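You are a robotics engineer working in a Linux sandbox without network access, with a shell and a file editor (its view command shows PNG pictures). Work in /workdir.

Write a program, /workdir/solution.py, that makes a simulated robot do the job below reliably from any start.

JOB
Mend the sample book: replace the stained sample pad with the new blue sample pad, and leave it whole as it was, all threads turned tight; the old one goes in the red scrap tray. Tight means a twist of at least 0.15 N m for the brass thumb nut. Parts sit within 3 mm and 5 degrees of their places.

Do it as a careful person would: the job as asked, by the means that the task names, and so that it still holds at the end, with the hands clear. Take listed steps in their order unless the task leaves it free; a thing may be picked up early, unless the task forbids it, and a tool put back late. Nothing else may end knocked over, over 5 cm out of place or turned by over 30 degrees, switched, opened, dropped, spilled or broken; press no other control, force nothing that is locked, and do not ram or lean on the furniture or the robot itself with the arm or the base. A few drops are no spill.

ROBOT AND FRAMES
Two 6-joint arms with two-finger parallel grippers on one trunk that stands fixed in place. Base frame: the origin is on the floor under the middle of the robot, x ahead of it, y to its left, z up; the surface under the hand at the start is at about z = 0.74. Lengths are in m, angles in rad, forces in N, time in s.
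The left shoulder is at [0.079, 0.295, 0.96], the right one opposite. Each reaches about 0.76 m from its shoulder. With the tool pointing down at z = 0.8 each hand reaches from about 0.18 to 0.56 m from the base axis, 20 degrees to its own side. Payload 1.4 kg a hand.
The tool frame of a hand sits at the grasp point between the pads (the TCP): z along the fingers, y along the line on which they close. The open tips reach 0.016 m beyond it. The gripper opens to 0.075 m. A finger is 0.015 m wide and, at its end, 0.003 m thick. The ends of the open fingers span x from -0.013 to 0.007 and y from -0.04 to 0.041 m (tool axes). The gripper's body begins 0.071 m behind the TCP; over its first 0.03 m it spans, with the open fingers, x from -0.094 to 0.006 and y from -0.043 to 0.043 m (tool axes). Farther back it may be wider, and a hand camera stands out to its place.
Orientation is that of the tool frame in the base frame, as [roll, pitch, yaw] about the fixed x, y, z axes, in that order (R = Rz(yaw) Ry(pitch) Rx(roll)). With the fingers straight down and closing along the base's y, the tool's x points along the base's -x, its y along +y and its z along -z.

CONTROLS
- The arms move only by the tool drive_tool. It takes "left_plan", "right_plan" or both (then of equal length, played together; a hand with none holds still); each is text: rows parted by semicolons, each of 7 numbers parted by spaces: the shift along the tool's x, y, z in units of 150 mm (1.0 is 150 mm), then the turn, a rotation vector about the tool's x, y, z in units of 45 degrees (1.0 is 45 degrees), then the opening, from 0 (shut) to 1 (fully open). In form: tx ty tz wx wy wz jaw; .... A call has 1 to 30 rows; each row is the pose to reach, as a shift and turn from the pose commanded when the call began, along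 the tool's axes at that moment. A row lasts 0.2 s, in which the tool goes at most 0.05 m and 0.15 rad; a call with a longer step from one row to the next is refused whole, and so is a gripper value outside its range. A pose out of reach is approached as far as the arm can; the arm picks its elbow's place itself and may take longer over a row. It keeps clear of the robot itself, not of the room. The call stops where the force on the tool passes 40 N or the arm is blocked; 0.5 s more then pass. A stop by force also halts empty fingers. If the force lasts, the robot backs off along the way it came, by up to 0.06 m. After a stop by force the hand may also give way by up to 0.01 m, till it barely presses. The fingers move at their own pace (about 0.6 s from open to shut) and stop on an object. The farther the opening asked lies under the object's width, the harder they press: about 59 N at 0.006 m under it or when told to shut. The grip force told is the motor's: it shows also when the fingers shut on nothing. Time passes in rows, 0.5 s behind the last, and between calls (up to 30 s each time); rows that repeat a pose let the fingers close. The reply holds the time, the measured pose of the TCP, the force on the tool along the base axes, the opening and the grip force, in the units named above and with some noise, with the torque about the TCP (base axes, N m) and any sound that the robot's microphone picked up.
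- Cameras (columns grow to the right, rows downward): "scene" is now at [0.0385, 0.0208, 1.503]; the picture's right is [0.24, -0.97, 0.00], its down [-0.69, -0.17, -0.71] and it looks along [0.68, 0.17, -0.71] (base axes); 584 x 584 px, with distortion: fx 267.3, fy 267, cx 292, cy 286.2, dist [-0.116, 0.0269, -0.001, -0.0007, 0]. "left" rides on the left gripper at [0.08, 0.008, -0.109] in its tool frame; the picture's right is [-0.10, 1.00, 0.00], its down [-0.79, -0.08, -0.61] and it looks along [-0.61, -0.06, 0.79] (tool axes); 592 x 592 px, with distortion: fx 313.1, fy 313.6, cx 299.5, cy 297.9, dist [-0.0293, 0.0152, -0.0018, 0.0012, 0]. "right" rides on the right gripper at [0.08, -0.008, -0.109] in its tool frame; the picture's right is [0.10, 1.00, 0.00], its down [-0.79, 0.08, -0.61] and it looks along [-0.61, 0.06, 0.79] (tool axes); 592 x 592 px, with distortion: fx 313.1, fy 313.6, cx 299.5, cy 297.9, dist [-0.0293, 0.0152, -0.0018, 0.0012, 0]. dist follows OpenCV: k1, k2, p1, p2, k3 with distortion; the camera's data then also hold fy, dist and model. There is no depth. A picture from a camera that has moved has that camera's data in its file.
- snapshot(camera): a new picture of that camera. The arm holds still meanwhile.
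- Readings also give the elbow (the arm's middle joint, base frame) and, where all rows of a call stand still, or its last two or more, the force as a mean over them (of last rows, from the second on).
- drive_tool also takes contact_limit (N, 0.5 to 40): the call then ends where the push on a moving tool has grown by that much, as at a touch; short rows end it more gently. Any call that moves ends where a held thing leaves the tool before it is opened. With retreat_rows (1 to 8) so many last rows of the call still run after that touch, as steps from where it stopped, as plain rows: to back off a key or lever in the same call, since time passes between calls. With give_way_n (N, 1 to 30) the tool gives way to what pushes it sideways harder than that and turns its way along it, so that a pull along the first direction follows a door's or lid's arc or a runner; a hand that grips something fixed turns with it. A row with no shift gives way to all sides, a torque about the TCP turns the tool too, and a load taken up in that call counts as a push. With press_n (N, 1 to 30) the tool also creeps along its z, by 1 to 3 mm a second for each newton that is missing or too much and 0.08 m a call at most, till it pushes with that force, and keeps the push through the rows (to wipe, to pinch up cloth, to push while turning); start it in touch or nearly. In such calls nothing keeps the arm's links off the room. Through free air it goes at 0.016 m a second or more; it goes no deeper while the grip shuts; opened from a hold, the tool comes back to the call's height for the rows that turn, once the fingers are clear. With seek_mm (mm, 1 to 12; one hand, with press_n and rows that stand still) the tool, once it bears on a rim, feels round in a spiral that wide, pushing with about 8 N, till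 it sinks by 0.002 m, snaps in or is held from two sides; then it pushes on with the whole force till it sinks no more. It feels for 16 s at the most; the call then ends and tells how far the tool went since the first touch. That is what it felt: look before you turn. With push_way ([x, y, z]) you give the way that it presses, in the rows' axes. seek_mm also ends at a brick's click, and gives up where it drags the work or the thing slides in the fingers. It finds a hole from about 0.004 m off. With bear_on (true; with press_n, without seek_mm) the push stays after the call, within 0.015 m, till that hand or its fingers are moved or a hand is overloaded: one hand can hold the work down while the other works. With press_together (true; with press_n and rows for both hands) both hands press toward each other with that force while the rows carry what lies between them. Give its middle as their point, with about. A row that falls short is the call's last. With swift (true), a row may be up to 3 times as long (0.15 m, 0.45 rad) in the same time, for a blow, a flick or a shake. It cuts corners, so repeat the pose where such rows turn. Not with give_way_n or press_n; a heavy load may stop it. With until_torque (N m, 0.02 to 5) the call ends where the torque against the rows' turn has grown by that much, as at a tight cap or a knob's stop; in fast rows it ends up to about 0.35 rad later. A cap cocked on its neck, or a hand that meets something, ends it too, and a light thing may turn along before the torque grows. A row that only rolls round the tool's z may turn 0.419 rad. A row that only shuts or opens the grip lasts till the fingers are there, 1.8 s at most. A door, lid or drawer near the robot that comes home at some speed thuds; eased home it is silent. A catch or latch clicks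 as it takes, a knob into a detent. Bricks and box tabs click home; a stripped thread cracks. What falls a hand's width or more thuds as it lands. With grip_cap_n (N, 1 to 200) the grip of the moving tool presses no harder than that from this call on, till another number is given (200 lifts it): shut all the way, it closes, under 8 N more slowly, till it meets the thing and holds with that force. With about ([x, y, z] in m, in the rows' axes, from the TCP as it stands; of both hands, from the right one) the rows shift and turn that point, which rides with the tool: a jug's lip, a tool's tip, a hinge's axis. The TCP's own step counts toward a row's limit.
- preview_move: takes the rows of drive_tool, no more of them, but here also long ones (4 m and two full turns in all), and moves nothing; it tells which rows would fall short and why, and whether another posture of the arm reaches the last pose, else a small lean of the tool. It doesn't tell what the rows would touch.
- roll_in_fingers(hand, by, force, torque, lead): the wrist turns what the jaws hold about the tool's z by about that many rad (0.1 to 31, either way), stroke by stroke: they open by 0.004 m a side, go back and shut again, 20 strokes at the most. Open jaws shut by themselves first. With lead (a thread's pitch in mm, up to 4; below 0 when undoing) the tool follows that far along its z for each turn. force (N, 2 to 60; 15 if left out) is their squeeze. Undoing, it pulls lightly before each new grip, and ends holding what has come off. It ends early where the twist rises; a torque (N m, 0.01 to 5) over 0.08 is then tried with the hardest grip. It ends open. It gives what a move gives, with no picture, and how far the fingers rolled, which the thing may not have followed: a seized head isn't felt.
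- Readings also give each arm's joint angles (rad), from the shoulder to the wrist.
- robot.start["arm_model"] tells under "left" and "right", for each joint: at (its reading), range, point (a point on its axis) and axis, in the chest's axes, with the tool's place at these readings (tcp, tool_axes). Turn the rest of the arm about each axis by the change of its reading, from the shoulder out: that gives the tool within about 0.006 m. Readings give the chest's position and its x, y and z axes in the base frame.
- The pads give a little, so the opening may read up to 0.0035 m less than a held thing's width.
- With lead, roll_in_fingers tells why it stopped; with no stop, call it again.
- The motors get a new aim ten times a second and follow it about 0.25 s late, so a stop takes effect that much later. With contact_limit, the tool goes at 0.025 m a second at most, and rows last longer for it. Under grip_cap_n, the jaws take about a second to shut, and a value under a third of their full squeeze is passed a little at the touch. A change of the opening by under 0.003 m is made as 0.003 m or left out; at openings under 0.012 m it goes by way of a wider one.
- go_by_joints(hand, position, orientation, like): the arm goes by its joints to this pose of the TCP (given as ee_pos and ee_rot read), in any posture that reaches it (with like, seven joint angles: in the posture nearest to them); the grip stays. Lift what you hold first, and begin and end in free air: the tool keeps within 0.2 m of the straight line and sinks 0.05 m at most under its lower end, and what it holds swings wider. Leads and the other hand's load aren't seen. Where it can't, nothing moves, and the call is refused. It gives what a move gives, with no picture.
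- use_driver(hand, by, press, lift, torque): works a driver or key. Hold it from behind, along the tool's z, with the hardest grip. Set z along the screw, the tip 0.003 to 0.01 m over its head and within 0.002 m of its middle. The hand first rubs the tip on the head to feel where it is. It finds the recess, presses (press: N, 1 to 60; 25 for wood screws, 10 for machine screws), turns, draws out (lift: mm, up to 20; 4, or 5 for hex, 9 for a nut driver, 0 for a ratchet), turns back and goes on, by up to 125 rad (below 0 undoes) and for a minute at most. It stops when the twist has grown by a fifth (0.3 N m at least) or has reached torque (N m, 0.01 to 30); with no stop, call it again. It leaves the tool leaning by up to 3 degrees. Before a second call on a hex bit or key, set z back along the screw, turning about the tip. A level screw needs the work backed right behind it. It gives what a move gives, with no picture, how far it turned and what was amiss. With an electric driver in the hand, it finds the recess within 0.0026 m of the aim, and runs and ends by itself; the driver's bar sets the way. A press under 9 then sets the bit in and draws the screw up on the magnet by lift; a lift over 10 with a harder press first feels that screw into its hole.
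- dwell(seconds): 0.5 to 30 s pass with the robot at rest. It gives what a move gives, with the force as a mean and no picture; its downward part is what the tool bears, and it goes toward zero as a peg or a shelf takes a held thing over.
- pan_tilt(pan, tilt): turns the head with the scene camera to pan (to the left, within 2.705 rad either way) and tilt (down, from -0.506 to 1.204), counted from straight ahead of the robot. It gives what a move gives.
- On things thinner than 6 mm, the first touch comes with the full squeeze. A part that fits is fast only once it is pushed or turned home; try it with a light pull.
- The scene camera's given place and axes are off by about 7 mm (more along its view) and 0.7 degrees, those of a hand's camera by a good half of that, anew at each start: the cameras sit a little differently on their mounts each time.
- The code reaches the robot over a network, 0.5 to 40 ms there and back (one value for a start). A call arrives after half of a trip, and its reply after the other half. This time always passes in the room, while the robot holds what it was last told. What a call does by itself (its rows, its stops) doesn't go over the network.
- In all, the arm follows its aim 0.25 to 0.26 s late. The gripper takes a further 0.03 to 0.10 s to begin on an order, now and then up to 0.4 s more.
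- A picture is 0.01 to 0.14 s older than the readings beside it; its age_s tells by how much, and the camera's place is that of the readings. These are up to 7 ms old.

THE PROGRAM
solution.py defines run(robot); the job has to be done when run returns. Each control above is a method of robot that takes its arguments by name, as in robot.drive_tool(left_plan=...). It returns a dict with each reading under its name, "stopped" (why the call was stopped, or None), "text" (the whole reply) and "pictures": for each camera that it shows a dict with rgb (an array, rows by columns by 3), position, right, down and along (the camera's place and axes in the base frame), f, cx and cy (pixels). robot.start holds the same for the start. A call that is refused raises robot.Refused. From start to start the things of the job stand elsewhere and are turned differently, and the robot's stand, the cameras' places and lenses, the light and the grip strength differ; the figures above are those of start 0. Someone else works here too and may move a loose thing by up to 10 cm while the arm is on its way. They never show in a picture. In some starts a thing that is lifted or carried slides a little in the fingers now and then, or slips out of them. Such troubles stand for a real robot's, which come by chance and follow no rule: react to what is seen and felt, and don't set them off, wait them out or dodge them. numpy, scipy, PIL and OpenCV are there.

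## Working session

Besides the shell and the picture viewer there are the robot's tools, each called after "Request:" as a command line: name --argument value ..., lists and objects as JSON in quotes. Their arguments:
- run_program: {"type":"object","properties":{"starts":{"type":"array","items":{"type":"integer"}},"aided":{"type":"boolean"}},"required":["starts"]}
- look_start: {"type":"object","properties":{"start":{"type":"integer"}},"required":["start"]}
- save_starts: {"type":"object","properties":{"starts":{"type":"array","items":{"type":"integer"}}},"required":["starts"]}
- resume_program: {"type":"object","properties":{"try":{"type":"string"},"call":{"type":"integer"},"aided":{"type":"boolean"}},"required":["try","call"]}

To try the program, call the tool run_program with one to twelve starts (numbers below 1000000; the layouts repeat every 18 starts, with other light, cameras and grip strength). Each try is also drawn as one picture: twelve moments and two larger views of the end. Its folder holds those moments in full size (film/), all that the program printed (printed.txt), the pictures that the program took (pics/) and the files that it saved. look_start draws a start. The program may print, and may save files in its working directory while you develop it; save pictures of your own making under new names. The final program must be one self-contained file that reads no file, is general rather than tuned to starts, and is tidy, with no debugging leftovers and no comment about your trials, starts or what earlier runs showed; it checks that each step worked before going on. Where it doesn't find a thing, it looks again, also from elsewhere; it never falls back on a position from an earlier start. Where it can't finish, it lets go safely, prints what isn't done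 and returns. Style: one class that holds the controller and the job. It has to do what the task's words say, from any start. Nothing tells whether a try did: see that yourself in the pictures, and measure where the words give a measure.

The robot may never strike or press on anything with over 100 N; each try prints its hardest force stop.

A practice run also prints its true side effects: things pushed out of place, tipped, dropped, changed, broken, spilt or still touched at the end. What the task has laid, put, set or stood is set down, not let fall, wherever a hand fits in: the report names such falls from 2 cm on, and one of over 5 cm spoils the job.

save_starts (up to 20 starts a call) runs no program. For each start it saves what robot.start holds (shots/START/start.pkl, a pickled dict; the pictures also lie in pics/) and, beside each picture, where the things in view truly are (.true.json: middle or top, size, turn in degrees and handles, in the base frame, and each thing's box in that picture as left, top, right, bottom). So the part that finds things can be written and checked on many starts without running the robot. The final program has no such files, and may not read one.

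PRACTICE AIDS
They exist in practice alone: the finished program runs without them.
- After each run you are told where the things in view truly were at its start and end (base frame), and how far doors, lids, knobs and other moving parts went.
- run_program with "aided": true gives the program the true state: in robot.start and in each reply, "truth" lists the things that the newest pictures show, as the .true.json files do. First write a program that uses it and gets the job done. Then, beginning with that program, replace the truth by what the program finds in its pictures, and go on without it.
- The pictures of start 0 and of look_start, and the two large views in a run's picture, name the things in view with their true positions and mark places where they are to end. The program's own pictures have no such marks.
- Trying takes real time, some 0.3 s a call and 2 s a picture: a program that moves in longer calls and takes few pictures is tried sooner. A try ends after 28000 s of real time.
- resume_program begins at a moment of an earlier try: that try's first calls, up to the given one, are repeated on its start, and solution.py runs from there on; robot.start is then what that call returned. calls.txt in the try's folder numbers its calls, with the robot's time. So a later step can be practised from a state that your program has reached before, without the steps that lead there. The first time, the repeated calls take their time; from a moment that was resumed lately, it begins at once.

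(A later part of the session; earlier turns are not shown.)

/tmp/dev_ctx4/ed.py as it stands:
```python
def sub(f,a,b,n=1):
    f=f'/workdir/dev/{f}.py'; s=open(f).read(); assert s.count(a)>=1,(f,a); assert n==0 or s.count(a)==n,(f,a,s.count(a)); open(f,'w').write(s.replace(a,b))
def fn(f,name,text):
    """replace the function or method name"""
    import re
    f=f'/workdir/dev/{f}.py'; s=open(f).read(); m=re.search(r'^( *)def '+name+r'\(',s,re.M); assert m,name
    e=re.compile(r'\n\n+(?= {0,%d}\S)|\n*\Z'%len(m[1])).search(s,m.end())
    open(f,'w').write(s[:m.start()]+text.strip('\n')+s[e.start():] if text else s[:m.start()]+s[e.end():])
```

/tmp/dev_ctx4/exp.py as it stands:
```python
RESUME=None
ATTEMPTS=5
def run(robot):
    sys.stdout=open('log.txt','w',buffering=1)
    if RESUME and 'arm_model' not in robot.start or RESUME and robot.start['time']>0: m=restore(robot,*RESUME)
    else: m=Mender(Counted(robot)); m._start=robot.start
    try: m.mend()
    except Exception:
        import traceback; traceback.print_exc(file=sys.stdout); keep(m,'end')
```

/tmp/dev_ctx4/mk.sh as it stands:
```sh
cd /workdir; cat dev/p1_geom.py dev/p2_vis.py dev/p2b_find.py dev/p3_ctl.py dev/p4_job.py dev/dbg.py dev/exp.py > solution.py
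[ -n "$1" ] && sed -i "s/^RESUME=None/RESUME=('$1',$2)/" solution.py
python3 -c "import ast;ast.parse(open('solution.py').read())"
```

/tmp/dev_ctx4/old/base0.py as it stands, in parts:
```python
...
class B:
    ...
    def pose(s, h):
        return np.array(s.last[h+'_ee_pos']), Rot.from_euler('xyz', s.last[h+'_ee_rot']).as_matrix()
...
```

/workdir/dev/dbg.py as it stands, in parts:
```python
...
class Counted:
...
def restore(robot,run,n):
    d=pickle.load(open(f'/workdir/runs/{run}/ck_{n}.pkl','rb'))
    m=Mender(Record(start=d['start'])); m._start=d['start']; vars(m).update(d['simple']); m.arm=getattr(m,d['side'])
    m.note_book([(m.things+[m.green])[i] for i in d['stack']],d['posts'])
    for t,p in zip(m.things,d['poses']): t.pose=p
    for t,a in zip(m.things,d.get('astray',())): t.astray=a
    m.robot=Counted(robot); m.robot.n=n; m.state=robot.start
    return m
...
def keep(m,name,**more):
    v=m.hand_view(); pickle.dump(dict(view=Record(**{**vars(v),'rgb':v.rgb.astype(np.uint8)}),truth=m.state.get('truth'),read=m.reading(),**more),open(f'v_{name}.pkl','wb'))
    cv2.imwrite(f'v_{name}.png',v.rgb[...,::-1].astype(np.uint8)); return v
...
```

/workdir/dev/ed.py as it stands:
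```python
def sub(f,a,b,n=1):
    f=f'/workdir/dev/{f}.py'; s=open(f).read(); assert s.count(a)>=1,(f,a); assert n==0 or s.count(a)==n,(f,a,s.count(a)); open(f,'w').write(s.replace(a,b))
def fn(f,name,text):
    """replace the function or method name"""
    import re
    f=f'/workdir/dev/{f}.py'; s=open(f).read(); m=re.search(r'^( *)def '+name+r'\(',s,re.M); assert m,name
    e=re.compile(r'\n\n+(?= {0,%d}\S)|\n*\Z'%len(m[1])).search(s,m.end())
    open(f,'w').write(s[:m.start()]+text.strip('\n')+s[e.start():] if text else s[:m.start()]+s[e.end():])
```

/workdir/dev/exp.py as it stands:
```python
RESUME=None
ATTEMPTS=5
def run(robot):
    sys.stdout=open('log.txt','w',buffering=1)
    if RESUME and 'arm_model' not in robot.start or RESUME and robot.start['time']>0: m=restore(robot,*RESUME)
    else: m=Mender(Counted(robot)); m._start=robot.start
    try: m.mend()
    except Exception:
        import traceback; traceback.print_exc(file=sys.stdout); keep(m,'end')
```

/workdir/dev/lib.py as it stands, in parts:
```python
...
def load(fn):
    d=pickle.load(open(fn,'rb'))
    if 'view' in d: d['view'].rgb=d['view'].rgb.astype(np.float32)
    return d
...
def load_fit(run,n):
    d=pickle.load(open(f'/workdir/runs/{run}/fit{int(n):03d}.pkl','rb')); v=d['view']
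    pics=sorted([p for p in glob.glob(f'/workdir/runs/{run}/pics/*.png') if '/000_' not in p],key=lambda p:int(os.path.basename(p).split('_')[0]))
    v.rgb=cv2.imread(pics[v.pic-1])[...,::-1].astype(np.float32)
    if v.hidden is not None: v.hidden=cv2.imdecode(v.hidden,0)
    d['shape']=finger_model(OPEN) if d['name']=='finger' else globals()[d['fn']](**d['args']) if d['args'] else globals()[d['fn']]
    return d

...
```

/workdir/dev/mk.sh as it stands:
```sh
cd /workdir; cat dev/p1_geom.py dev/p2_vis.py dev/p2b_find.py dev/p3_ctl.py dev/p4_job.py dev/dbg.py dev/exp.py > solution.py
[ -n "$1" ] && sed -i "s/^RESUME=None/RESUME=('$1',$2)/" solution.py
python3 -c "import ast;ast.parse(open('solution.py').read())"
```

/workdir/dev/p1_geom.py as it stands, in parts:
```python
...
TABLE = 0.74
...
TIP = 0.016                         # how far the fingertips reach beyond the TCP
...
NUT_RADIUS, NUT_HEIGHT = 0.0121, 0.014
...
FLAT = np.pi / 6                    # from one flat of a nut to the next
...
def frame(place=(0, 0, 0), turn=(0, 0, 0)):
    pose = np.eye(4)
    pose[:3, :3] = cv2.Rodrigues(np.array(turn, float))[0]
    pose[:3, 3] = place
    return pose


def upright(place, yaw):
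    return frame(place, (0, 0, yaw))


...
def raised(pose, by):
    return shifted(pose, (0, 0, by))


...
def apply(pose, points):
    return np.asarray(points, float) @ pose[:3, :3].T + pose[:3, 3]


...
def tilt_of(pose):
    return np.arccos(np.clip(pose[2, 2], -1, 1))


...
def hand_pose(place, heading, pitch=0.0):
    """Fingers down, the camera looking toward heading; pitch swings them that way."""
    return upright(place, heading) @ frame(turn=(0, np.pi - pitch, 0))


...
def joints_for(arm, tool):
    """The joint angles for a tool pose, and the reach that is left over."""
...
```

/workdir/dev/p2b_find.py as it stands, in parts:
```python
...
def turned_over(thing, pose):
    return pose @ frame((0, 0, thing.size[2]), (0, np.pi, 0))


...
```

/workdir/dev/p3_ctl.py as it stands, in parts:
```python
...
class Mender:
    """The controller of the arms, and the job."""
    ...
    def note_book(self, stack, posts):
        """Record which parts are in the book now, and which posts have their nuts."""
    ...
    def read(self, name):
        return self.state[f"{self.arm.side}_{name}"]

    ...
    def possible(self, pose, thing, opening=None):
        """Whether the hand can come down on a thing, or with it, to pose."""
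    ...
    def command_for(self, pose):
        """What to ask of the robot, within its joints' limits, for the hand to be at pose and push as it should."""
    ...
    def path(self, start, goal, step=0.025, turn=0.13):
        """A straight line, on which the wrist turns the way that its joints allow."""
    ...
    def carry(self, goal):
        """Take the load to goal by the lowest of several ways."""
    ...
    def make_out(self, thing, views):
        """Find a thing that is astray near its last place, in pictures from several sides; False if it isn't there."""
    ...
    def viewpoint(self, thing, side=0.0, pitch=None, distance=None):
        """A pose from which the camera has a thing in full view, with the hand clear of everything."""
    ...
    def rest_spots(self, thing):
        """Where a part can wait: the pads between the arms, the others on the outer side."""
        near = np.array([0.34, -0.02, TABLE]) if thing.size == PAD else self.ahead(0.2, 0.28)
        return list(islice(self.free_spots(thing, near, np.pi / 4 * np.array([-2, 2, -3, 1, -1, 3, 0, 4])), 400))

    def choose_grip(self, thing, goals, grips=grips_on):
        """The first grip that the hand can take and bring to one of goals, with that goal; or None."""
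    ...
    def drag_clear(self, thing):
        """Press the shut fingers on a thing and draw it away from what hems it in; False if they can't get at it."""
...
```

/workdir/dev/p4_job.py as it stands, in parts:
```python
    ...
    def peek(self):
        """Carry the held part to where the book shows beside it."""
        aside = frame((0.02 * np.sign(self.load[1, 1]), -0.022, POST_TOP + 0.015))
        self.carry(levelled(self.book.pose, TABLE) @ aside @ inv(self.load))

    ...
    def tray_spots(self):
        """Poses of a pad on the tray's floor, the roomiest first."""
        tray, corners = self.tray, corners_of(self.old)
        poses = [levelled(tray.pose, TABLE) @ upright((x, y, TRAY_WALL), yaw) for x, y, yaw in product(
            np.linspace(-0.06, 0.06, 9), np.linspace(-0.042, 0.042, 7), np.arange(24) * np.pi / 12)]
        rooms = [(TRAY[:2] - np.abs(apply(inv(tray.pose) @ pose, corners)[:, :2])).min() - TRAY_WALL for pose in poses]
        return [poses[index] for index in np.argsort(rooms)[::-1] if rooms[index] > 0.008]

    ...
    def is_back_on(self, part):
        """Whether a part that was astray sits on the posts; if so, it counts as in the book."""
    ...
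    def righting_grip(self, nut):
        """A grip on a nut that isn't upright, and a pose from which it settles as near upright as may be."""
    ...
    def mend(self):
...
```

View /tmp/a.png

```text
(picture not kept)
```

```bash
cd /workdir; cat >> dev/lib.py <<'E'
def mock(run,n):
    """a Mender in the state of a checkpoint, on a robot that goes where it is told"""
    exec(open('/workdir/dev/p3_ctl.py').read()+open('/workdir/dev/p4_job.py').read(),globals())
    d=pickle.load(open(f'/workdir/runs/{run}/ck_{n}.pkl','rb'))
    m=Mender(Record(start=d['start'])); vars(m).update(d['simple']); m.arm=getattr(m,d['side'])
    m.note_book([(m.things+[m.green])[i] for i in d['stack']],d['posts'])
    for t,p in zip(m.things,d['poses']): t.pose=p
    for t,a in zip(m.things,d.get('astray',())): t.astray=a
    m.paths=[]
    def drive(path,**o): m.paths.append(path); m.arm.aim=path[-1]; m.arm.sent=m.command_for(path[-1])
    m.drive=drive; m.hand=lambda:m.arm.aim
    return m
def ck_of(run,tag): return [int(l.split()[-2]) for l in open(f'/workdir/runs/{run}/log.txt') if l.startswith('CHECKPOINT '+tag)]
E
cat > /tmp/t.py <<'E'
exec(open('/workdir/dev/lib.py').read())
import time
for run in sorted(glob.glob('runs/027_*')):
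    run=run[5:]; m=mock(run,ck_of(run,'scrap')[0]); m.arm=m.right; t=time.time()
    c=m.choose_grip(m.old,m.tray_spots())
    if not c: print(run,'none',time.time()-t); continue
    g,goal=c; print(run,'off',g[0,3].round(3),'pitch',round(np.arccos(-g[2,2]),2),(inv(m.tray.pose)@goal)[:2,3],'spare',joints_for(m.arm,raised(goal@g,.04))[1].round(3),round(time.time()-t,1),end=' ')
    m.arm.aim=raised(m.old.pose@g,.018); m.held,m.load,m.old.pose=m.old,inv(g),None; t=time.time(); m.carry(raised(goal@g,.04))
    print(round(time.time()-t,1),[int(((p@m.load)[2,3]-TABLE)*1e3) for p in m.paths[-1]])
    m.arm=m.left; m.held=None; g=m.choose_grip(m.cover,[m.cover.pose])[0]
    m.arm.aim=raised(m.cover.pose@g,.018); m.held,m.load,m.cover.pose=m.cover,inv(g),None; t=time.time(); m.peek()
    print('     cover',round(time.time()-t,1),[int(((p@m.load)[2,3]-TABLE)*1e3) for p in m.paths[-1]])
    m.held=None; c=m.choose_grip(m.new,m.rest_spots(m.new)); print('     blue',c and (c[0][0,3].round(3),round(np.arccos(-c[0][2,2]),2)))
nut=m.nuts[0]; nut.pose=turned_over(nut,nut.pose)
for k in range(2):
    t=time.time(); g,goal=m.righting_grip(nut); print(time.time()-t,np.degrees(tilt_of(goal)),(nut.pose@g)[:3,2],(goal@g)[:3,2],goal[:3,3])
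    mid=apply(goal,(0,0,.007)); mid[2]=TABLE+.0117; nut.pose=upright(mid,np.arctan2(goal[1,2],goal[0,2]))@frame(turn=(0,np.pi/2,0))@frame((0,0,-.007))
E
python3 /tmp/t.py
```

```text
027_start54 off 0.0 pitch 0.0 [0. 0.] spare 0.014 0.1 0.1 [15, 15, 15, 15, 15, 25, 35, 45, 45, 45, 45, 45, 45, 45, 45, 45, 45, 45, 45, 45, 45, 45, 45, 45, 45, 44]
     cover 0.1 [16, 16, 23, 30, 30, 30, 30, 29, 29, 29, 29, 29, 41, 52, 64, 75, 75, 75, 75, 75, 75, 75, 75, 75, 75, 75, 75, 75, 75, 75, 75, 75, 75, 74]
     blue None
027_start55 none 0.09545207023620605
027_start56 off 0.0 pitch 0.0 [ 0. -0.] spare 0.024 0.1 0.1 [15, 15, 25, 35, 45, 45, 45, 45, 45, 45, 45, 45, 45, 45, 45, 45, 45, 45, 45, 45, 45, 45, 45, 45, 45, 45, 44]
     cover 0.1 [28, 28, 29, 29, 29, 29, 29, 29, 29, 29, 29, 40, 52, 63, 75, 75, 75, 75, 75, 75, 75, 75, 75, 75, 75, 75, 75, 75, 75, 75, 75, 74]
     blue (np.float64(0.0), np.float64(0.38))
027_start57 off 0.0 pitch 0.38 [0.03  0.028] spare 0.014 0.1 0.1 [16, 16, 18, 19, 21, 22, 23, 23, 34, 44, 54, 54, 54, 54, 54, 54, 54, 54, 53, 53, 52, 51, 49, 48, 46, 46, 44]
     cover 0.1 [28, 28, 29, 29, 29, 29, 29, 29, 29, 40, 52, 63, 75, 75, 75, 75, 75, 75, 75, 75, 75, 75, 75, 75, 75, 75, 75, 75, 75, 74]
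     blue (np.float64(0.0), np.float64(0.55))
027_start58 off 0.02 pitch 0.7 [0. 0.] spare 0.022 0.2 0.1 [15, 15, 15, 16, 16, 16, 16, 16, 16, 16, 16, 26, 36, 46, 46, 46, 46, 46, 46, 46, 46, 46, 46, 45, 45, 45, 45, 45, 44]
     cover 0.1 [28, 28, 29, 29, 29, 29, 29, 32, 43, 53, 64, 75, 75, 75, 75, 75, 75, 75, 75, 75, 75, 74, 74, 74, 74, 74, 74, 74]
     blue None
027_start59 off 0.0 pitch 0.0 [0. 0.] spare 0.015 0.1 0.1 [15, 15, 20, 25, 35, 44, 45, 45, 45, 45, 45, 45, 45, 45, 45, 45, 45, 45, 45, 44]
     cover 0.1 [15, 15, 15, 22, 29, 29, 29, 29, 29, 29, 29, 29, 29, 29, 29, 36, 44, 54, 64, 75, 75, 75, 75, 75, 75, 75, 75, 75, 75, 75, 75, 75, 75, 75, 74]
     blue (np.float64(0.0), np.float64(0.38))
027_start60 off 0.0 pitch 0.55 [-0.015  0.   ] spare 0.015 0.2 0.1 [17, 17, 19, 20, 22, 23, 24, 25, 27, 28, 29, 30, 30, 31, 39, 48, 56, 60, 63, 64, 64, 64, 64, 64, 64, 64, 64, 63, 62, 60, 58, 56, 53, 51, 48, 48, 44]
     cover 0.1 [28, 28, 29, 29, 29, 29, 29, 29, 29, 40, 52, 63, 74, 74, 74, 74, 74, 74, 74, 74, 74, 74, 74, 74, 74, 74, 74, 74, 74, 74]
     blue (np.float64(0.0), np.float64(0.7))
027_start61 off 0.0 pitch 0.0 [0. 0.] spare 0.018 0.1 0.1 [15, 15, 15, 15, 15, 15, 15, 25, 35, 45, 45, 45, 45, 45, 45, 45, 45, 45, 45, 45, 45, 45, 45, 45, 45, 45, 45, 44]
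     cover 0.1 [16, 16, 23, 29, 29, 29, 29, 29, 29, 29, 29, 29, 29, 40, 52, 64, 75, 75, 75, 75, 75, 75, 75, 75, 75, 75, 75, 75, 75, 75, 75, 75, 75, 75, 74]
     blue (np.float64(0.0), np.float64(0.0))
027_start62 off 0.0 pitch 0.0 [-0.     0.014] spare 0.023 0.1 0.1 [15, 15, 15, 19, 27, 36, 44, 44, 44, 45, 45, 45, 45, 45, 45, 45, 45, 45, 45, 45, 45, 45, 45, 45, 45, 44]
     cover 0.1 [28, 28, 29, 29, 29, 29, 29, 29, 29, 29, 29, 40, 52, 63, 75, 75, 75, 75, 75, 75, 75, 75, 75, 75, 75, 75, 74, 74, 74, 74, 74, 74]
     blue None
027_start65 off 0.0 pitch 0.0 [0. 0.] spare 0.053 0.1 0.1 [15, 15, 25, 35, 45, 45, 45, 45, 45, 45, 45, 45, 45, 45, 45, 45, 45, 45, 45, 45, 45, 45, 45, 45, 45, 45, 45, 45, 45, 44]
     cover 0.1 [16, 16, 16, 23, 30, 30, 30, 30, 29, 29, 29, 29, 29, 29, 29, 39, 50, 58, 66, 75, 75, 75, 75, 75, 75, 75, 75, 75, 75, 75, 75, 75, 75, 75, 74]
     blue (np.float64(0.0), np.float64(0.2))
027_start66 off 0.0 pitch 0.0 [0. 0.] spare 0.026 0.1 0.1 [15, 15, 15, 15, 25, 35, 44, 44, 44, 45, 45, 45, 45, 45, 45, 45, 45, 45, 45, 45, 45, 45, 45, 45, 44]
     cover 0.1 [16, 16, 16, 16, 16, 19, 22, 25, 28, 40, 52, 64, 75, 75, 75, 75, 75, 75, 75, 75, 75, 75, 75, 75, 75, 75, 75, 75, 75, 75, 75, 74]
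     blue None
027_start67 off 0.0 pitch 0.55 [ 0.    -0.014] spare 0.013 0.2 0.1 [16, 16, 16, 16, 15, 15, 15, 16, 16, 16, 16, 16, 16, 16, 16, 16, 16, 16, 26, 35, 45, 45, 45, 45, 45, 45, 45, 45, 45, 45, 45, 45, 45, 45, 44]
     cover 0.1 [28, 28, 29, 29, 29, 29, 29, 29, 29, 28, 28, 40, 51, 63, 75, 75, 75, 75, 74, 74, 74, 74, 74, 74, 74, 74, 74, 74, 74, 74, 74, 74]
     blue (np.float64(0.0), np.float64(0.55))
0.8413083553314209 180.0 [ 0.  0. -1.] [ 0. -0. -1.] [0.39  0.354 0.753]
0.14842820167541504 20.053522829578817 [-0.     0.342 -0.94 ] [ 0.541  0.541 -0.644] [0.388 0.352 0.743]
```

```bash
cd /workdir/dev; python3 - <<'E'
from ed import *
fn('p2b_find','grips_round','''
def grips_round(nut):
    """Poses of the hand on the middle of a nut, from all round its y axis."""
    for pitch, heading in product(np.pi / 24 * np.arange(-24, 24), (0, np.pi)):
        yield hand_pose((0, 0, nut.size[2] / 2), heading, pitch) @ frame((-0.001, 0, 0.004 - TIP))
''')
fn('p4_job','righting_grip','''
    def righting_grip(self, nut):
        """A grip on a nut that isn't upright, and a pose from which it settles as near upright as may be."""
        spots, lie = self.rest_spots(nut)[::3], nut.pose
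        for tilt, spin in product((0.15, 0.35, np.pi / 2 + 0.2, np.pi / 2 + 0.3, np.pi), np.arange(12) * FLAT):
            nut.pose = lie @ upright((0, 0, 0), spin)
            height = NUT_RADIUS * np.sin(tilt) + NUT_HEIGHT / 2 * abs(np.cos(tilt)) - 0.001
            attitude = frame((0, 0, height), (0, tilt, 0)) @ frame((0, 0, -NUT_HEIGHT / 2))
            choice = abs(nut.pose[2, 1]) < 0.2 and self.choose_grip(nut, [spot @ attitude for spot in spots], grips_round)
            if choice:
                return choice
        return None
''')
open('exp.py','w').write('''RESUME=None
DROPS=1
def run(robot):
    sys.stdout=open('log.txt','w',buffering=1)
    if RESUME and 'arm_model' not in robot.start or RESUME and robot.start['time']>0: m=restore(robot,*RESUME)
    else: m=Mender(Counted(robot)); m._start=robot.start
    try: m.mend()
    except Exception:
        import traceback; traceback.print_exc(file=sys.stdout); keep(m,'end')
''')
E
cd ..; sed -i "s/for run in sorted(glob.glob('runs\/027_\*'))/for run in sorted(glob.glob('runs\/027_*'))[-1:]/" /tmp/t.py; cat >> /tmp/t.py <<'E'
m=mock('027_start55',ck_of('027_start55','scrap')[0]); show=lambda *a:0
p=m.old.pose; print(m.drag_clear(m.old),(m.old.pose-p)[:3,3], m.choose_grip(m.old,m.rest_spots(m.old)) is not None)
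keep_views=lambda *a:0
m=mock('027_start58',ck_of('027_start58','scrap')[0]); m.old.astray=True
print(m.make_out(m.old,[load_fit('027_start58',n)['view'] for n in (114,176,198)]),m.old.pose, m.is_back_on(m.old)); m.viewpoint(m.old,1.5)
m=mock('027_start59',ck_of('027_start59','take_off')[0]); n=m.nuts[0]; n.astray=True
print(m.make_out(n,[load_fit('027_start59',k)['view'] for k in (75,154,92)]),n.pose, m.is_back_on(n))
E
python3 /tmp/t.py; sh dev/mk.sh
```

```text
027_start67 off 0.0 pitch 0.55 [ 0.    -0.014] spare 0.013 0.2 0.1 [16, 16, 16, 16, 15, 15, 15, 16, 16, 16, 16, 16, 16, 16, 16, 16, 16, 16, 26, 35, 45, 45, 45, 45, 45, 45, 45, 45, 45, 45, 45, 45, 45, 45, 44]
     cover 0.1 [28, 28, 29, 29, 29, 29, 29, 29, 29, 28, 28, 40, 51, 63, 75, 75, 75, 75, 74, 74, 74, 74, 74, 74, 74, 74, 74, 74, 74, 74, 74, 74]
     blue (np.float64(0.0), np.float64(0.55))
1.075378656387329 101.45915590261646 [ 0.613  0.353 -0.707] [-0.    -0.553 -0.833] [0.39  0.361 0.754]
0.42818236351013184 101.45915590261646 [-0.    -0.609 -0.793] [-0.    -0.439 -0.898] [0.39  0.361 0.754]
True [-0.034  0.009  0.   ] True
    solid stained pad 0.77 [339.4 -17.6 752.2] -89 4
True [[ 0.002  1.     0.     0.343]
 [-1.     0.002  0.006 -0.017]
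 [ 0.006 -0.     1.     0.743]
 [ 0.     0.     0.     1.   ]] False
    solid first nut 0.39 [442.6 445.3 750.4] 127 31
    hole 0.90
    hole 0.12
    hole 0.87
True [[-1.     0.     0.     0.443]
 [ 0.     1.     0.     0.445]
 [-0.     0.    -1.     0.757]
 [ 0.     0.     0.     1.   ]] False
```

```bash
cd /workdir/dev; python3 - <<'E'
from ed import *
fn('p2b_find','grips_round','''
def grips_round(nut, pitches=np.pi / 24 * np.arange(-24, 24), headings=(0, np.pi)):
    """Poses of the hand on the middle of a nut, from all round its y axis."""
    for pitch, heading in product(pitches, headings):
        yield hand_pose((0, 0, nut.size[2] / 2), heading, pitch) @ frame((-0.001, 0, 0.004 - TIP))
''')
sub('p4_job','''        spots, lie = self.rest_spots(nut)[::3], nut.pose
''','''        swing, lie = list(grips_round(nut, (-0.53, 0.79), [0])), nut.pose
        spots = [spot for spot in self.rest_spots(nut) if all(self.possible(spot @ grip, nut) for grip in swing)][:8]
''')
E
cd ..; python3 /tmp/t.py | sed -n 4,5p; sh dev/mk.sh
```

```text
1.5112428665161133 101.45915590261646 [ 0.613  0.353 -0.707] [ 0.391 -0.391 -0.833] [0.385 0.371 0.754]
0.737107515335083 8.594366926962365 [-0.43   0.43  -0.793] [ 0.49  0.49 -0.72] [0.389 0.353 0.741]
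```

Request:
run_program --starts '[63,64,68,69,70,71,72,73,74,75,76,78]' --aided true

```text
start 63: the program ran to its end; ended at 2395 s after 1578 calls; force stops 0; side effects: none; picture: runs/028_start63/film.png
truly, at the start (base frame, m): sample book middle [0.557, 0.114, 0.77], turned -125.0 degrees; red sample pad middle [0.557, 0.114, 0.754], turned -125.0 degrees; green sample pad middle [0.557, 0.114, 0.766], turned -125.0 degrees; blue sample pad middle [0.494, 0.287, 0.758], turned -83.0 degrees; front cover middle [0.557, 0.114, 0.788], turned -125.0 degrees; brass thumb nut middle [0.599, 0.145, 0.799], turned -125.0 degrees; brass thumb nut middle [0.542, 0.063, 0.799], turned -125.0 degrees; stained sample pad middle [0.557, 0.114, 0.778], turned -125.0 degrees; scrap tray top [0.499, -0.152, 0.744], turned -117.0 degrees; red scrap tray middle [0.499, -0.152, 0.755], turned -117.0 degrees; spare pad board middle [0.484, 0.386, 0.746], turned -90.0 degrees
truly, at the end (base frame, m): sample book middle [0.372, 0.103, 0.77], turned -119.0 degrees; red sample pad middle [0.372, 0.103, 0.754], turned -118.0 degrees; green sample pad middle [0.372, 0.103, 0.766], turned -118.0 degrees; blue sample pad middle [0.373, 0.104, 0.778], turned -119.0 degrees; front cover middle [0.372, 0.103, 0.788], turned -119.0 degrees; brass thumb nut middle [0.335, 0.366, 0.752], turned -180.0 degrees; brass thumb nut middle [0.351, 0.172, 0.747], turned 110.0 degrees; stained sample pad middle [0.502, -0.154, 0.75], turned -118.0 degrees; scrap tray top [0.499, -0.152, 0.744], turned -117.0 degrees; spare pad board middle [0.485, 0.386, 0.746], turned -90.0 degrees; red scrap tray middle [0.499, -0.152, 0.755], turned -117.0 degrees

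start 64: the program ran to its end; ended at 1230 s after 787 calls; force stops 0; side effects: none; picture: runs/028_start64/film.png
truly, at the start (base frame, m): sample book middle [0.421, 0.186, 0.77], turned -100.0 degrees; red sample pad middle [0.421, 0.186, 0.754], turned -100.0 degrees; green sample pad middle [0.421, 0.186, 0.766], turned -100.0 degrees; blue sample pad middle [0.588, 0.508, 0.758], turned -109.0 degrees; front cover middle [0.421, 0.186, 0.788], turned -100.0 degrees; brass thumb nut middle [0.446, 0.233, 0.799], turned -100.0 degrees; brass thumb nut middle [0.428, 0.134, 0.799], turned -100.0 degrees; stained sample pad middle [0.421, 0.186, 0.778], turned -100.0 degrees; scrap tray top [0.481, -0.068, 0.744], turned -100.0 degrees; red scrap tray middle [0.481, -0.068, 0.755], turned -100.0 degrees; spare pad board middle [0.569, 0.511, 0.746], turned -92.0 degrees
truly, at the end (base frame, m): sample book middle [0.382, 0.194, 0.77], turned -103.0 degrees; red sample pad middle [0.382, 0.194, 0.754], turned -102.0 degrees; green sample pad middle [0.382, 0.194, 0.766], turned -102.0 degrees; blue sample pad middle [0.588, 0.508, 0.758], turned -109.0 degrees; front cover middle [0.392, 0.365, 0.744], turned 0.0 degrees; brass thumb nut middle [0.373, 0.296, 0.747], turned 135.0 degrees; brass thumb nut middle [0.303, 0.229, 0.747], turned 121.0 degrees; stained sample pad middle [0.362, 0.196, 0.778], turned -101.0 degrees; scrap tray top [0.481, -0.068, 0.744], turned -100.0 degrees; red scrap tray middle [0.481, -0.068, 0.755], turned -100.0 degrees; spare pad board middle [0.569, 0.511, 0.746], turned -92.0 degrees

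start 68: the program ran to its end; ended at 884 s after 539 calls; force stops 0; side effects: none; picture: runs/028_start68/film.png
truly, at the start (base frame, m): sample book middle [0.533, 0.109, 0.77], turned -67.0 degrees; red sample pad middle [0.533, 0.109, 0.754], turned -67.0 degrees; green sample pad middle [0.533, 0.109, 0.766], turned -67.0 degrees; blue sample pad middle [0.639, 0.277, 0.758], turned -135.0 degrees; front cover middle [0.533, 0.109, 0.788], turned -67.0 degrees; brass thumb nut middle [0.528, 0.161, 0.799], turned -67.0 degrees; brass thumb nut middle [0.567, 0.069, 0.799], turned -67.0 degrees; stained sample pad middle [0.533, 0.109, 0.778], turned -67.0 degrees; scrap tray top [0.602, -0.127, 0.744], turned -84.0 degrees; red scrap tray middle [0.602, -0.127, 0.755], turned -84.0 degrees
truly, at the end (base frame, m): sample book middle [0.377, 0.169, 0.77], turned -111.0 degrees; red sample pad middle [0.377, 0.169, 0.754], turned -111.0 degrees; green sample pad middle [0.377, 0.169, 0.766], turned -111.0 degrees; blue sample pad middle [0.639, 0.277, 0.758], turned -135.0 degrees; front cover middle [0.377, 0.169, 0.788], turned -111.0 degrees; brass thumb nut middle [0.41, 0.21, 0.799], turned -111.0 degrees; brass thumb nut middle [0.392, 0.175, 0.799], turned 118.0 degrees; stained sample pad middle [0.377, 0.169, 0.778], turned -111.0 degrees; scrap tray top [0.602, -0.127, 0.744], turned -84.0 degrees; spare pad board middle [0.61, 0.372, 0.746], turned -79.0 degrees; red scrap tray middle [0.602, -0.127, 0.755], turned -84.0 degrees

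start 69: the program ran to its end; ended at 864 s after 532 calls; force stops 0; side effects: none; picture: runs/028_start69/film.png
truly, at the start (base frame, m): sample book middle [0.47, 0.135, 0.77], turned -36.0 degrees; red sample pad middle [0.47, 0.135, 0.754], turned -36.0 degrees; green sample pad middle [0.47, 0.135, 0.766], turned -36.0 degrees; blue sample pad middle [0.561, 0.314, 0.758], turned 143.0 degrees; front cover middle [0.47, 0.135, 0.788], turned -36.0 degrees; brass thumb nut middle [0.44, 0.178, 0.799], turned -36.0 degrees; brass thumb nut middle [0.52, 0.118, 0.799], turned -36.0 degrees; stained sample pad middle [0.47, 0.135, 0.778], turned -36.0 degrees; scrap tray top [0.506, -0.126, 0.744], turned -64.0 degrees; red scrap tray middle [0.506, -0.126, 0.755], turned -64.0 degrees; spare pad board middle [0.542, 0.362, 0.746], turned -67.0 degrees
truly, at the end (base frame, m): sample book middle [0.375, 0.17, 0.77], turned -108.0 degrees; red sample pad middle [0.375, 0.17, 0.754], turned -108.0 degrees; green sample pad middle [0.375, 0.17, 0.766], turned -108.0 degrees; blue sample pad middle [0.561, 0.314, 0.758], turned 143.0 degrees; front cover middle [0.375, 0.17, 0.788], turned -108.0 degrees; brass thumb nut middle [0.406, 0.213, 0.799], turned -108.0 degrees; brass thumb nut middle [0.368, 0.12, 0.804], turned 109.0 degrees; stained sample pad middle [0.375, 0.17, 0.778], turned -108.0 degrees; scrap tray top [0.506, -0.126, 0.744], turned -64.0 degrees; spare pad board middle [0.542, 0.362, 0.746], turned -67.0 degrees; red scrap tray middle [0.506, -0.126, 0.755], turned -64.0 degrees

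start 70: the program ran to its end; ended at 886 s after 573 calls; force stops 0; side effects: none; picture: runs/028_start70/film.png
truly, at the start (base frame, m): sample book middle [0.511, 0.114, 0.77], turned -79.0 degrees; red sample pad middle [0.511, 0.114, 0.754], turned -79.0 degrees; green sample pad middle [0.511, 0.114, 0.766], turned -79.0 degrees; blue sample pad middle [0.67, 0.317, 0.758], turned 41.0 degrees; front cover middle [0.511, 0.114, 0.788], turned -79.0 degrees; brass thumb nut middle [0.517, 0.166, 0.799], turned -79.0 degrees; brass thumb nut middle [0.536, 0.068, 0.799], turned -79.0 degrees; stained sample pad middle [0.511, 0.114, 0.778], turned -79.0 degrees; scrap tray top [0.612, -0.145, 0.744], turned -72.0 degrees; red scrap tray middle [0.612, -0.145, 0.755], turned -72.0 degrees; spare pad board middle [0.635, 0.351, 0.746], turned -96.0 degrees
truly, at the end (base frame, m): sample book middle [0.375, 0.167, 0.77], turned -110.0 degrees; red sample pad middle [0.375, 0.167, 0.754], turned -110.0 degrees; green sample pad middle [0.375, 0.167, 0.766], turned -110.0 degrees; blue sample pad middle [0.67, 0.317, 0.758], turned 41.0 degrees; front cover middle [0.375, 0.167, 0.788], turned -110.0 degrees; brass thumb nut middle [0.407, 0.209, 0.799], turned -110.0 degrees; brass thumb nut middle [0.443, 0.218, 0.752], turned -77.0 degrees; stained sample pad middle [0.375, 0.167, 0.778], turned -110.0 degrees; scrap tray top [0.612, -0.145, 0.744], turned -72.0 degrees; spare pad board middle [0.635, 0.351, 0.746], turned -96.0 degrees; red scrap tray middle [0.612, -0.145, 0.755], turned -72.0 degrees

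start 71: the program ran to its end; ended at 896 s after 584 calls; force stops 0; side effects: none; picture: runs/028_start71/film.png
truly, at the start (base frame, m): sample book middle [0.452, 0.178, 0.77], turned -92.0 degrees; red sample pad middle [0.452, 0.178, 0.754], turned -92.0 degrees; green sample pad middle [0.452, 0.178, 0.766], turned -92.0 degrees; blue sample pad middle [0.502, 0.372, 0.758], turned 69.0 degrees; front cover middle [0.452, 0.178, 0.788], turned -92.0 degrees; brass thumb nut middle [0.469, 0.227, 0.799], turned -92.0 degrees; brass thumb nut middle [0.466, 0.127, 0.799], turned -92.0 degrees; stained sample pad middle [0.452, 0.178, 0.778], turned -92.0 degrees; scrap tray top [0.499, -0.16, 0.744], turned -68.0 degrees; spare pad board middle [0.482, 0.385, 0.746], turned -110.0 degrees; red scrap tray middle [0.499, -0.16, 0.755], turned -68.0 degrees
truly, at the end (base frame, m): sample book middle [0.379, 0.191, 0.77], turned -105.0 degrees; red sample pad middle [0.379, 0.191, 0.754], turned -105.0 degrees; green sample pad middle [0.379, 0.191, 0.766], turned -105.0 degrees; blue sample pad middle [0.502, 0.372, 0.758], turned 69.0 degrees; front cover middle [0.379, 0.191, 0.788], turned -105.0 degrees; brass thumb nut middle [0.408, 0.235, 0.799], turned -105.0 degrees; brass thumb nut middle [0.375, 0.16, 0.799], turned 128.0 degrees; stained sample pad middle [0.379, 0.191, 0.778], turned -105.0 degrees; scrap tray top [0.499, -0.16, 0.744], turned -68.0 degrees; spare pad board middle [0.482, 0.385, 0.746], turned -110.0 degrees; red scrap tray middle [0.499, -0.16, 0.755], turned -68.0 degrees

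start 72: the program ran to its end; ended at 896 s after 567 calls; force stops 0; side effects: none; picture: runs/028_start72/film.png
truly, at the start (base frame, m): sample book middle [0.473, 0.164, 0.77], turned -143.0 degrees; red sample pad middle [0.473, 0.164, 0.754], turned -143.0 degrees; green sample pad middle [0.473, 0.164, 0.766], turned -143.0 degrees; blue sample pad middle [0.632, 0.442, 0.752], turned 113.0 degrees; front cover middle [0.473, 0.164, 0.788], turned -143.0 degrees; brass thumb nut middle [0.522, 0.182, 0.799], turned -143.0 degrees; brass thumb nut middle [0.443, 0.121, 0.799], turned -143.0 degrees; stained sample pad middle [0.473, 0.164, 0.778], turned -143.0 degrees; scrap tray top [0.559, -0.14, 0.744], turned -87.0 degrees; spare pad board middle [0.559, 0.378, 0.746], turned -76.0 degrees; red scrap tray middle [0.559, -0.14, 0.755], turned -87.0 degrees
truly, at the end (base frame, m): sample book middle [0.377, 0.196, 0.77], turned -107.0 degrees; red sample pad middle [0.377, 0.196, 0.754], turned -107.0 degrees; green sample pad middle [0.377, 0.196, 0.766], turned -107.0 degrees; blue sample pad middle [0.632, 0.442, 0.752], turned 113.0 degrees; front cover middle [0.377, 0.196, 0.788], turned -107.0 degrees; brass thumb nut middle [0.407, 0.239, 0.799], turned -107.0 degrees; brass thumb nut middle [0.37, 0.168, 0.799], turned 125.0 degrees; stained sample pad middle [0.377, 0.196, 0.778], turned -107.0 degrees; scrap tray top [0.559, -0.14, 0.744], turned -87.0 degrees; spare pad board middle [0.559, 0.378, 0.746], turned -76.0 degrees; red scrap tray middle [0.559, -0.14, 0.755], turned -87.0 degrees

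start 73: the program ran to its end; ended at 864 s after 554 calls; force stops 0; side effects: none; picture: runs/028_start73/film.png
truly, at the start (base frame, m): sample book middle [0.544, 0.117, 0.77], turned -137.0 degrees; red sample pad middle [0.544, 0.117, 0.754], turned -137.0 degrees; green sample pad middle [0.544, 0.117, 0.766], turned -137.0 degrees; blue sample pad middle [0.603, 0.294, 0.758], turned -55.0 degrees; front cover middle [0.544, 0.117, 0.788], turned -137.0 degrees; brass thumb nut middle [0.591, 0.14, 0.799], turned -137.0 degrees; brass thumb nut middle [0.519, 0.071, 0.799], turned -137.0 degrees; stained sample pad middle [0.544, 0.117, 0.778], turned -137.0 degrees; scrap tray top [0.565, -0.107, 0.744], turned -81.0 degrees; spare pad board middle [0.597, 0.342, 0.746], turned -107.0 degrees; red scrap tray middle [0.565, -0.107, 0.755], turned -81.0 degrees
truly, at the end (base frame, m): sample book middle [0.374, 0.168, 0.77], turned -112.0 degrees; red sample pad middle [0.374, 0.168, 0.754], turned -112.0 degrees; green sample pad middle [0.374, 0.168, 0.766], turned -112.0 degrees; blue sample pad middle [0.603, 0.294, 0.758], turned -55.0 degrees; front cover middle [0.374, 0.168, 0.788], turned -112.0 degrees; brass thumb nut middle [0.408, 0.208, 0.799], turned -112.0 degrees; brass thumb nut middle [0.364, 0.118, 0.804], turned 104.0 degrees; stained sample pad middle [0.374, 0.168, 0.778], turned -112.0 degrees; scrap tray top [0.565, -0.107, 0.744], turned -81.0 degrees; spare pad board middle [0.597, 0.342, 0.746], turned -107.0 degrees; red scrap tray middle [0.565, -0.107, 0.755], turned -81.0 degrees

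start 74: the program ran to its end; ended at 887 s after 576 calls; force stops 0; side effects: none; picture: runs/028_start74/film.png
truly, at the start (base frame, m): sample book middle [0.514, 0.093, 0.77], turned -127.0 degrees; red sample pad middle [0.514, 0.093, 0.754], turned -127.0 degrees; green sample pad middle [0.514, 0.093, 0.766], turned -127.0 degrees; blue sample pad middle [0.592, 0.324, 0.758], turned -169.0 degrees; front cover middle [0.514, 0.093, 0.788], turned -127.0 degrees; brass thumb nut middle [0.557, 0.123, 0.799], turned -127.0 degrees; brass thumb nut middle [0.497, 0.044, 0.799], turned -127.0 degrees; stained sample pad middle [0.514, 0.093, 0.778], turned -127.0 degrees; scrap tray top [0.534, -0.152, 0.744], turned -77.0 degrees; red scrap tray middle [0.534, -0.152, 0.755], turned -77.0 degrees; spare pad board middle [0.616, 0.388, 0.746], turned -82.0 degrees
truly, at the end (base frame, m): sample book middle [0.361, 0.157, 0.77], turned -113.0 degrees; red sample pad middle [0.361, 0.157, 0.754], turned -113.0 degrees; green sample pad middle [0.361, 0.157, 0.766], turned -113.0 degrees; blue sample pad middle [0.592, 0.324, 0.758], turned -169.0 degrees; front cover middle [0.361, 0.157, 0.788], turned -113.0 degrees; brass thumb nut middle [0.395, 0.197, 0.799], turned -113.0 degrees; brass thumb nut middle [0.347, 0.179, 0.799], turned 111.0 degrees; stained sample pad middle [0.361, 0.157, 0.778], turned -113.0 degrees; scrap tray top [0.534, -0.152, 0.744], turned -77.0 degrees; red scrap tray middle [0.534, -0.152, 0.755], turned -77.0 degrees; spare pad board middle [0.616, 0.388, 0.746], turned -82.0 degrees

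start 75: the program ran to its end; ended at 875 s after 561 calls; force stops 0; side effects: none; picture: runs/028_start75/film.png
truly, at the start (base frame, m): sample book middle [0.516, 0.134, 0.77], turned -104.0 degrees; red sample pad middle [0.516, 0.134, 0.754], turned -104.0 degrees; green sample pad middle [0.516, 0.134, 0.766], turned -104.0 degrees; blue sample pad middle [0.638, 0.456, 0.758], turned 1.0 degrees; front cover middle [0.516, 0.134, 0.788], turned -104.0 degrees; brass thumb nut middle [0.544, 0.178, 0.799], turned -104.0 degrees; brass thumb nut middle [0.519, 0.081, 0.799], turned -104.0 degrees; stained sample pad middle [0.516, 0.134, 0.778], turned -104.0 degrees; scrap tray top [0.583, -0.134, 0.744], turned -115.0 degrees; red scrap tray middle [0.583, -0.134, 0.755], turned -115.0 degrees; spare pad board middle [0.639, 0.371, 0.746], turned -80.0 degrees
truly, at the end (base frame, m): sample book middle [0.378, 0.184, 0.77], turned -107.0 degrees; red sample pad middle [0.378, 0.184, 0.754], turned -107.0 degrees; green sample pad middle [0.378, 0.184, 0.766], turned -107.0 degrees; blue sample pad middle [0.638, 0.456, 0.758], turned 1.0 degrees; front cover middle [0.378, 0.184, 0.788], turned -107.0 degrees; brass thumb nut middle [0.408, 0.227, 0.799], turned -107.0 degrees; brass thumb nut middle [0.36, 0.21, 0.799], turned 115.0 degrees; stained sample pad middle [0.378, 0.184, 0.778], turned -107.0 degrees; scrap tray top [0.583, -0.134, 0.744], turned -115.0 degrees; spare pad board middle [0.639, 0.371, 0.746], turned -80.0 degrees; red scrap tray middle [0.583, -0.134, 0.755], turned -115.0 degrees

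start 76: the program ran to its end; ended at 964 s after 589 calls; force stops 0; side effects: none; picture: runs/028_start76/film.png
truly, at the start (base frame, m): sample book middle [0.552, 0.236, 0.77], turned -146.0 degrees; red sample pad middle [0.552, 0.236, 0.754], turned -146.0 degrees; green sample pad middle [0.552, 0.236, 0.766], turned -146.0 degrees; blue sample pad middle [0.673, 0.596, 0.758], turned 151.0 degrees; front cover middle [0.552, 0.236, 0.788], turned -146.0 degrees; brass thumb nut middle [0.602, 0.251, 0.799], turned -146.0 degrees; brass thumb nut middle [0.52, 0.194, 0.799], turned -146.0 degrees; stained sample pad middle [0.552, 0.236, 0.778], turned -146.0 degrees; scrap tray top [0.631, 0.003, 0.744], turned -81.0 degrees; red scrap tray middle [0.631, 0.003, 0.755], turned -81.0 degrees
truly, at the end (base frame, m): sample book middle [0.387, 0.205, 0.77], turned -105.0 degrees; red sample pad middle [0.387, 0.205, 0.754], turned -105.0 degrees; green sample pad middle [0.387, 0.205, 0.766], turned -105.0 degrees; blue sample pad middle [0.673, 0.596, 0.758], turned 151.0 degrees; front cover middle [0.387, 0.205, 0.788], turned -105.0 degrees; brass thumb nut middle [0.415, 0.249, 0.799], turned -105.0 degrees; brass thumb nut middle [0.353, 0.238, 0.747], turned -82.0 degrees; stained sample pad middle [0.387, 0.205, 0.778], turned -105.0 degrees; scrap tray top [0.631, 0.003, 0.744], turned -81.0 degrees; spare pad board middle [0.634, 0.51, 0.746], turned -92.0 degrees

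start 78: the program ran to its end; ended at 897 s after 543 calls; force stops 0; side effects: none; picture: runs/028_start78/film.png
truly, at the start (base frame, m): sample book middle [0.528, 0.142, 0.77], turned -105.0 degrees; red sample pad middle [0.528, 0.142, 0.754], turned -105.0 degrees; green sample pad middle [0.528, 0.142, 0.766], turned -105.0 degrees; blue sample pad middle [0.644, 0.435, 0.758], turned -6.0 degrees; front cover middle [0.528, 0.142, 0.788], turned -105.0 degrees; brass thumb nut middle [0.557, 0.186, 0.799], turned -105.0 degrees; brass thumb nut middle [0.53, 0.089, 0.799], turned -105.0 degrees; stained sample pad middle [0.528, 0.142, 0.778], turned -105.0 degrees; scrap tray top [0.638, -0.092, 0.744], turned -93.0 degrees; spare pad board middle [0.597, 0.353, 0.746], turned -105.0 degrees; red scrap tray middle [0.638, -0.092, 0.755], turned -93.0 degrees
truly, at the end (base frame, m): sample book middle [0.375, 0.182, 0.77], turned -109.0 degrees; red sample pad middle [0.375, 0.182, 0.754], turned -109.0 degrees; green sample pad middle [0.375, 0.182, 0.766], turned -109.0 degrees; blue sample pad middle [0.644, 0.435, 0.758], turned -6.0 degrees; front cover middle [0.375, 0.182, 0.788], turned -109.0 degrees; brass thumb nut middle [0.406, 0.224, 0.799], turned -109.0 degrees; brass thumb nut middle [0.374, 0.164, 0.799], turned -119.0 degrees; stained sample pad middle [0.375, 0.182, 0.778], turned -109.0 degrees; scrap tray top [0.638, -0.092, 0.744], turned -93.0 degrees; spare pad board middle [0.597, 0.353, 0.746], turned -105.0 degrees
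```

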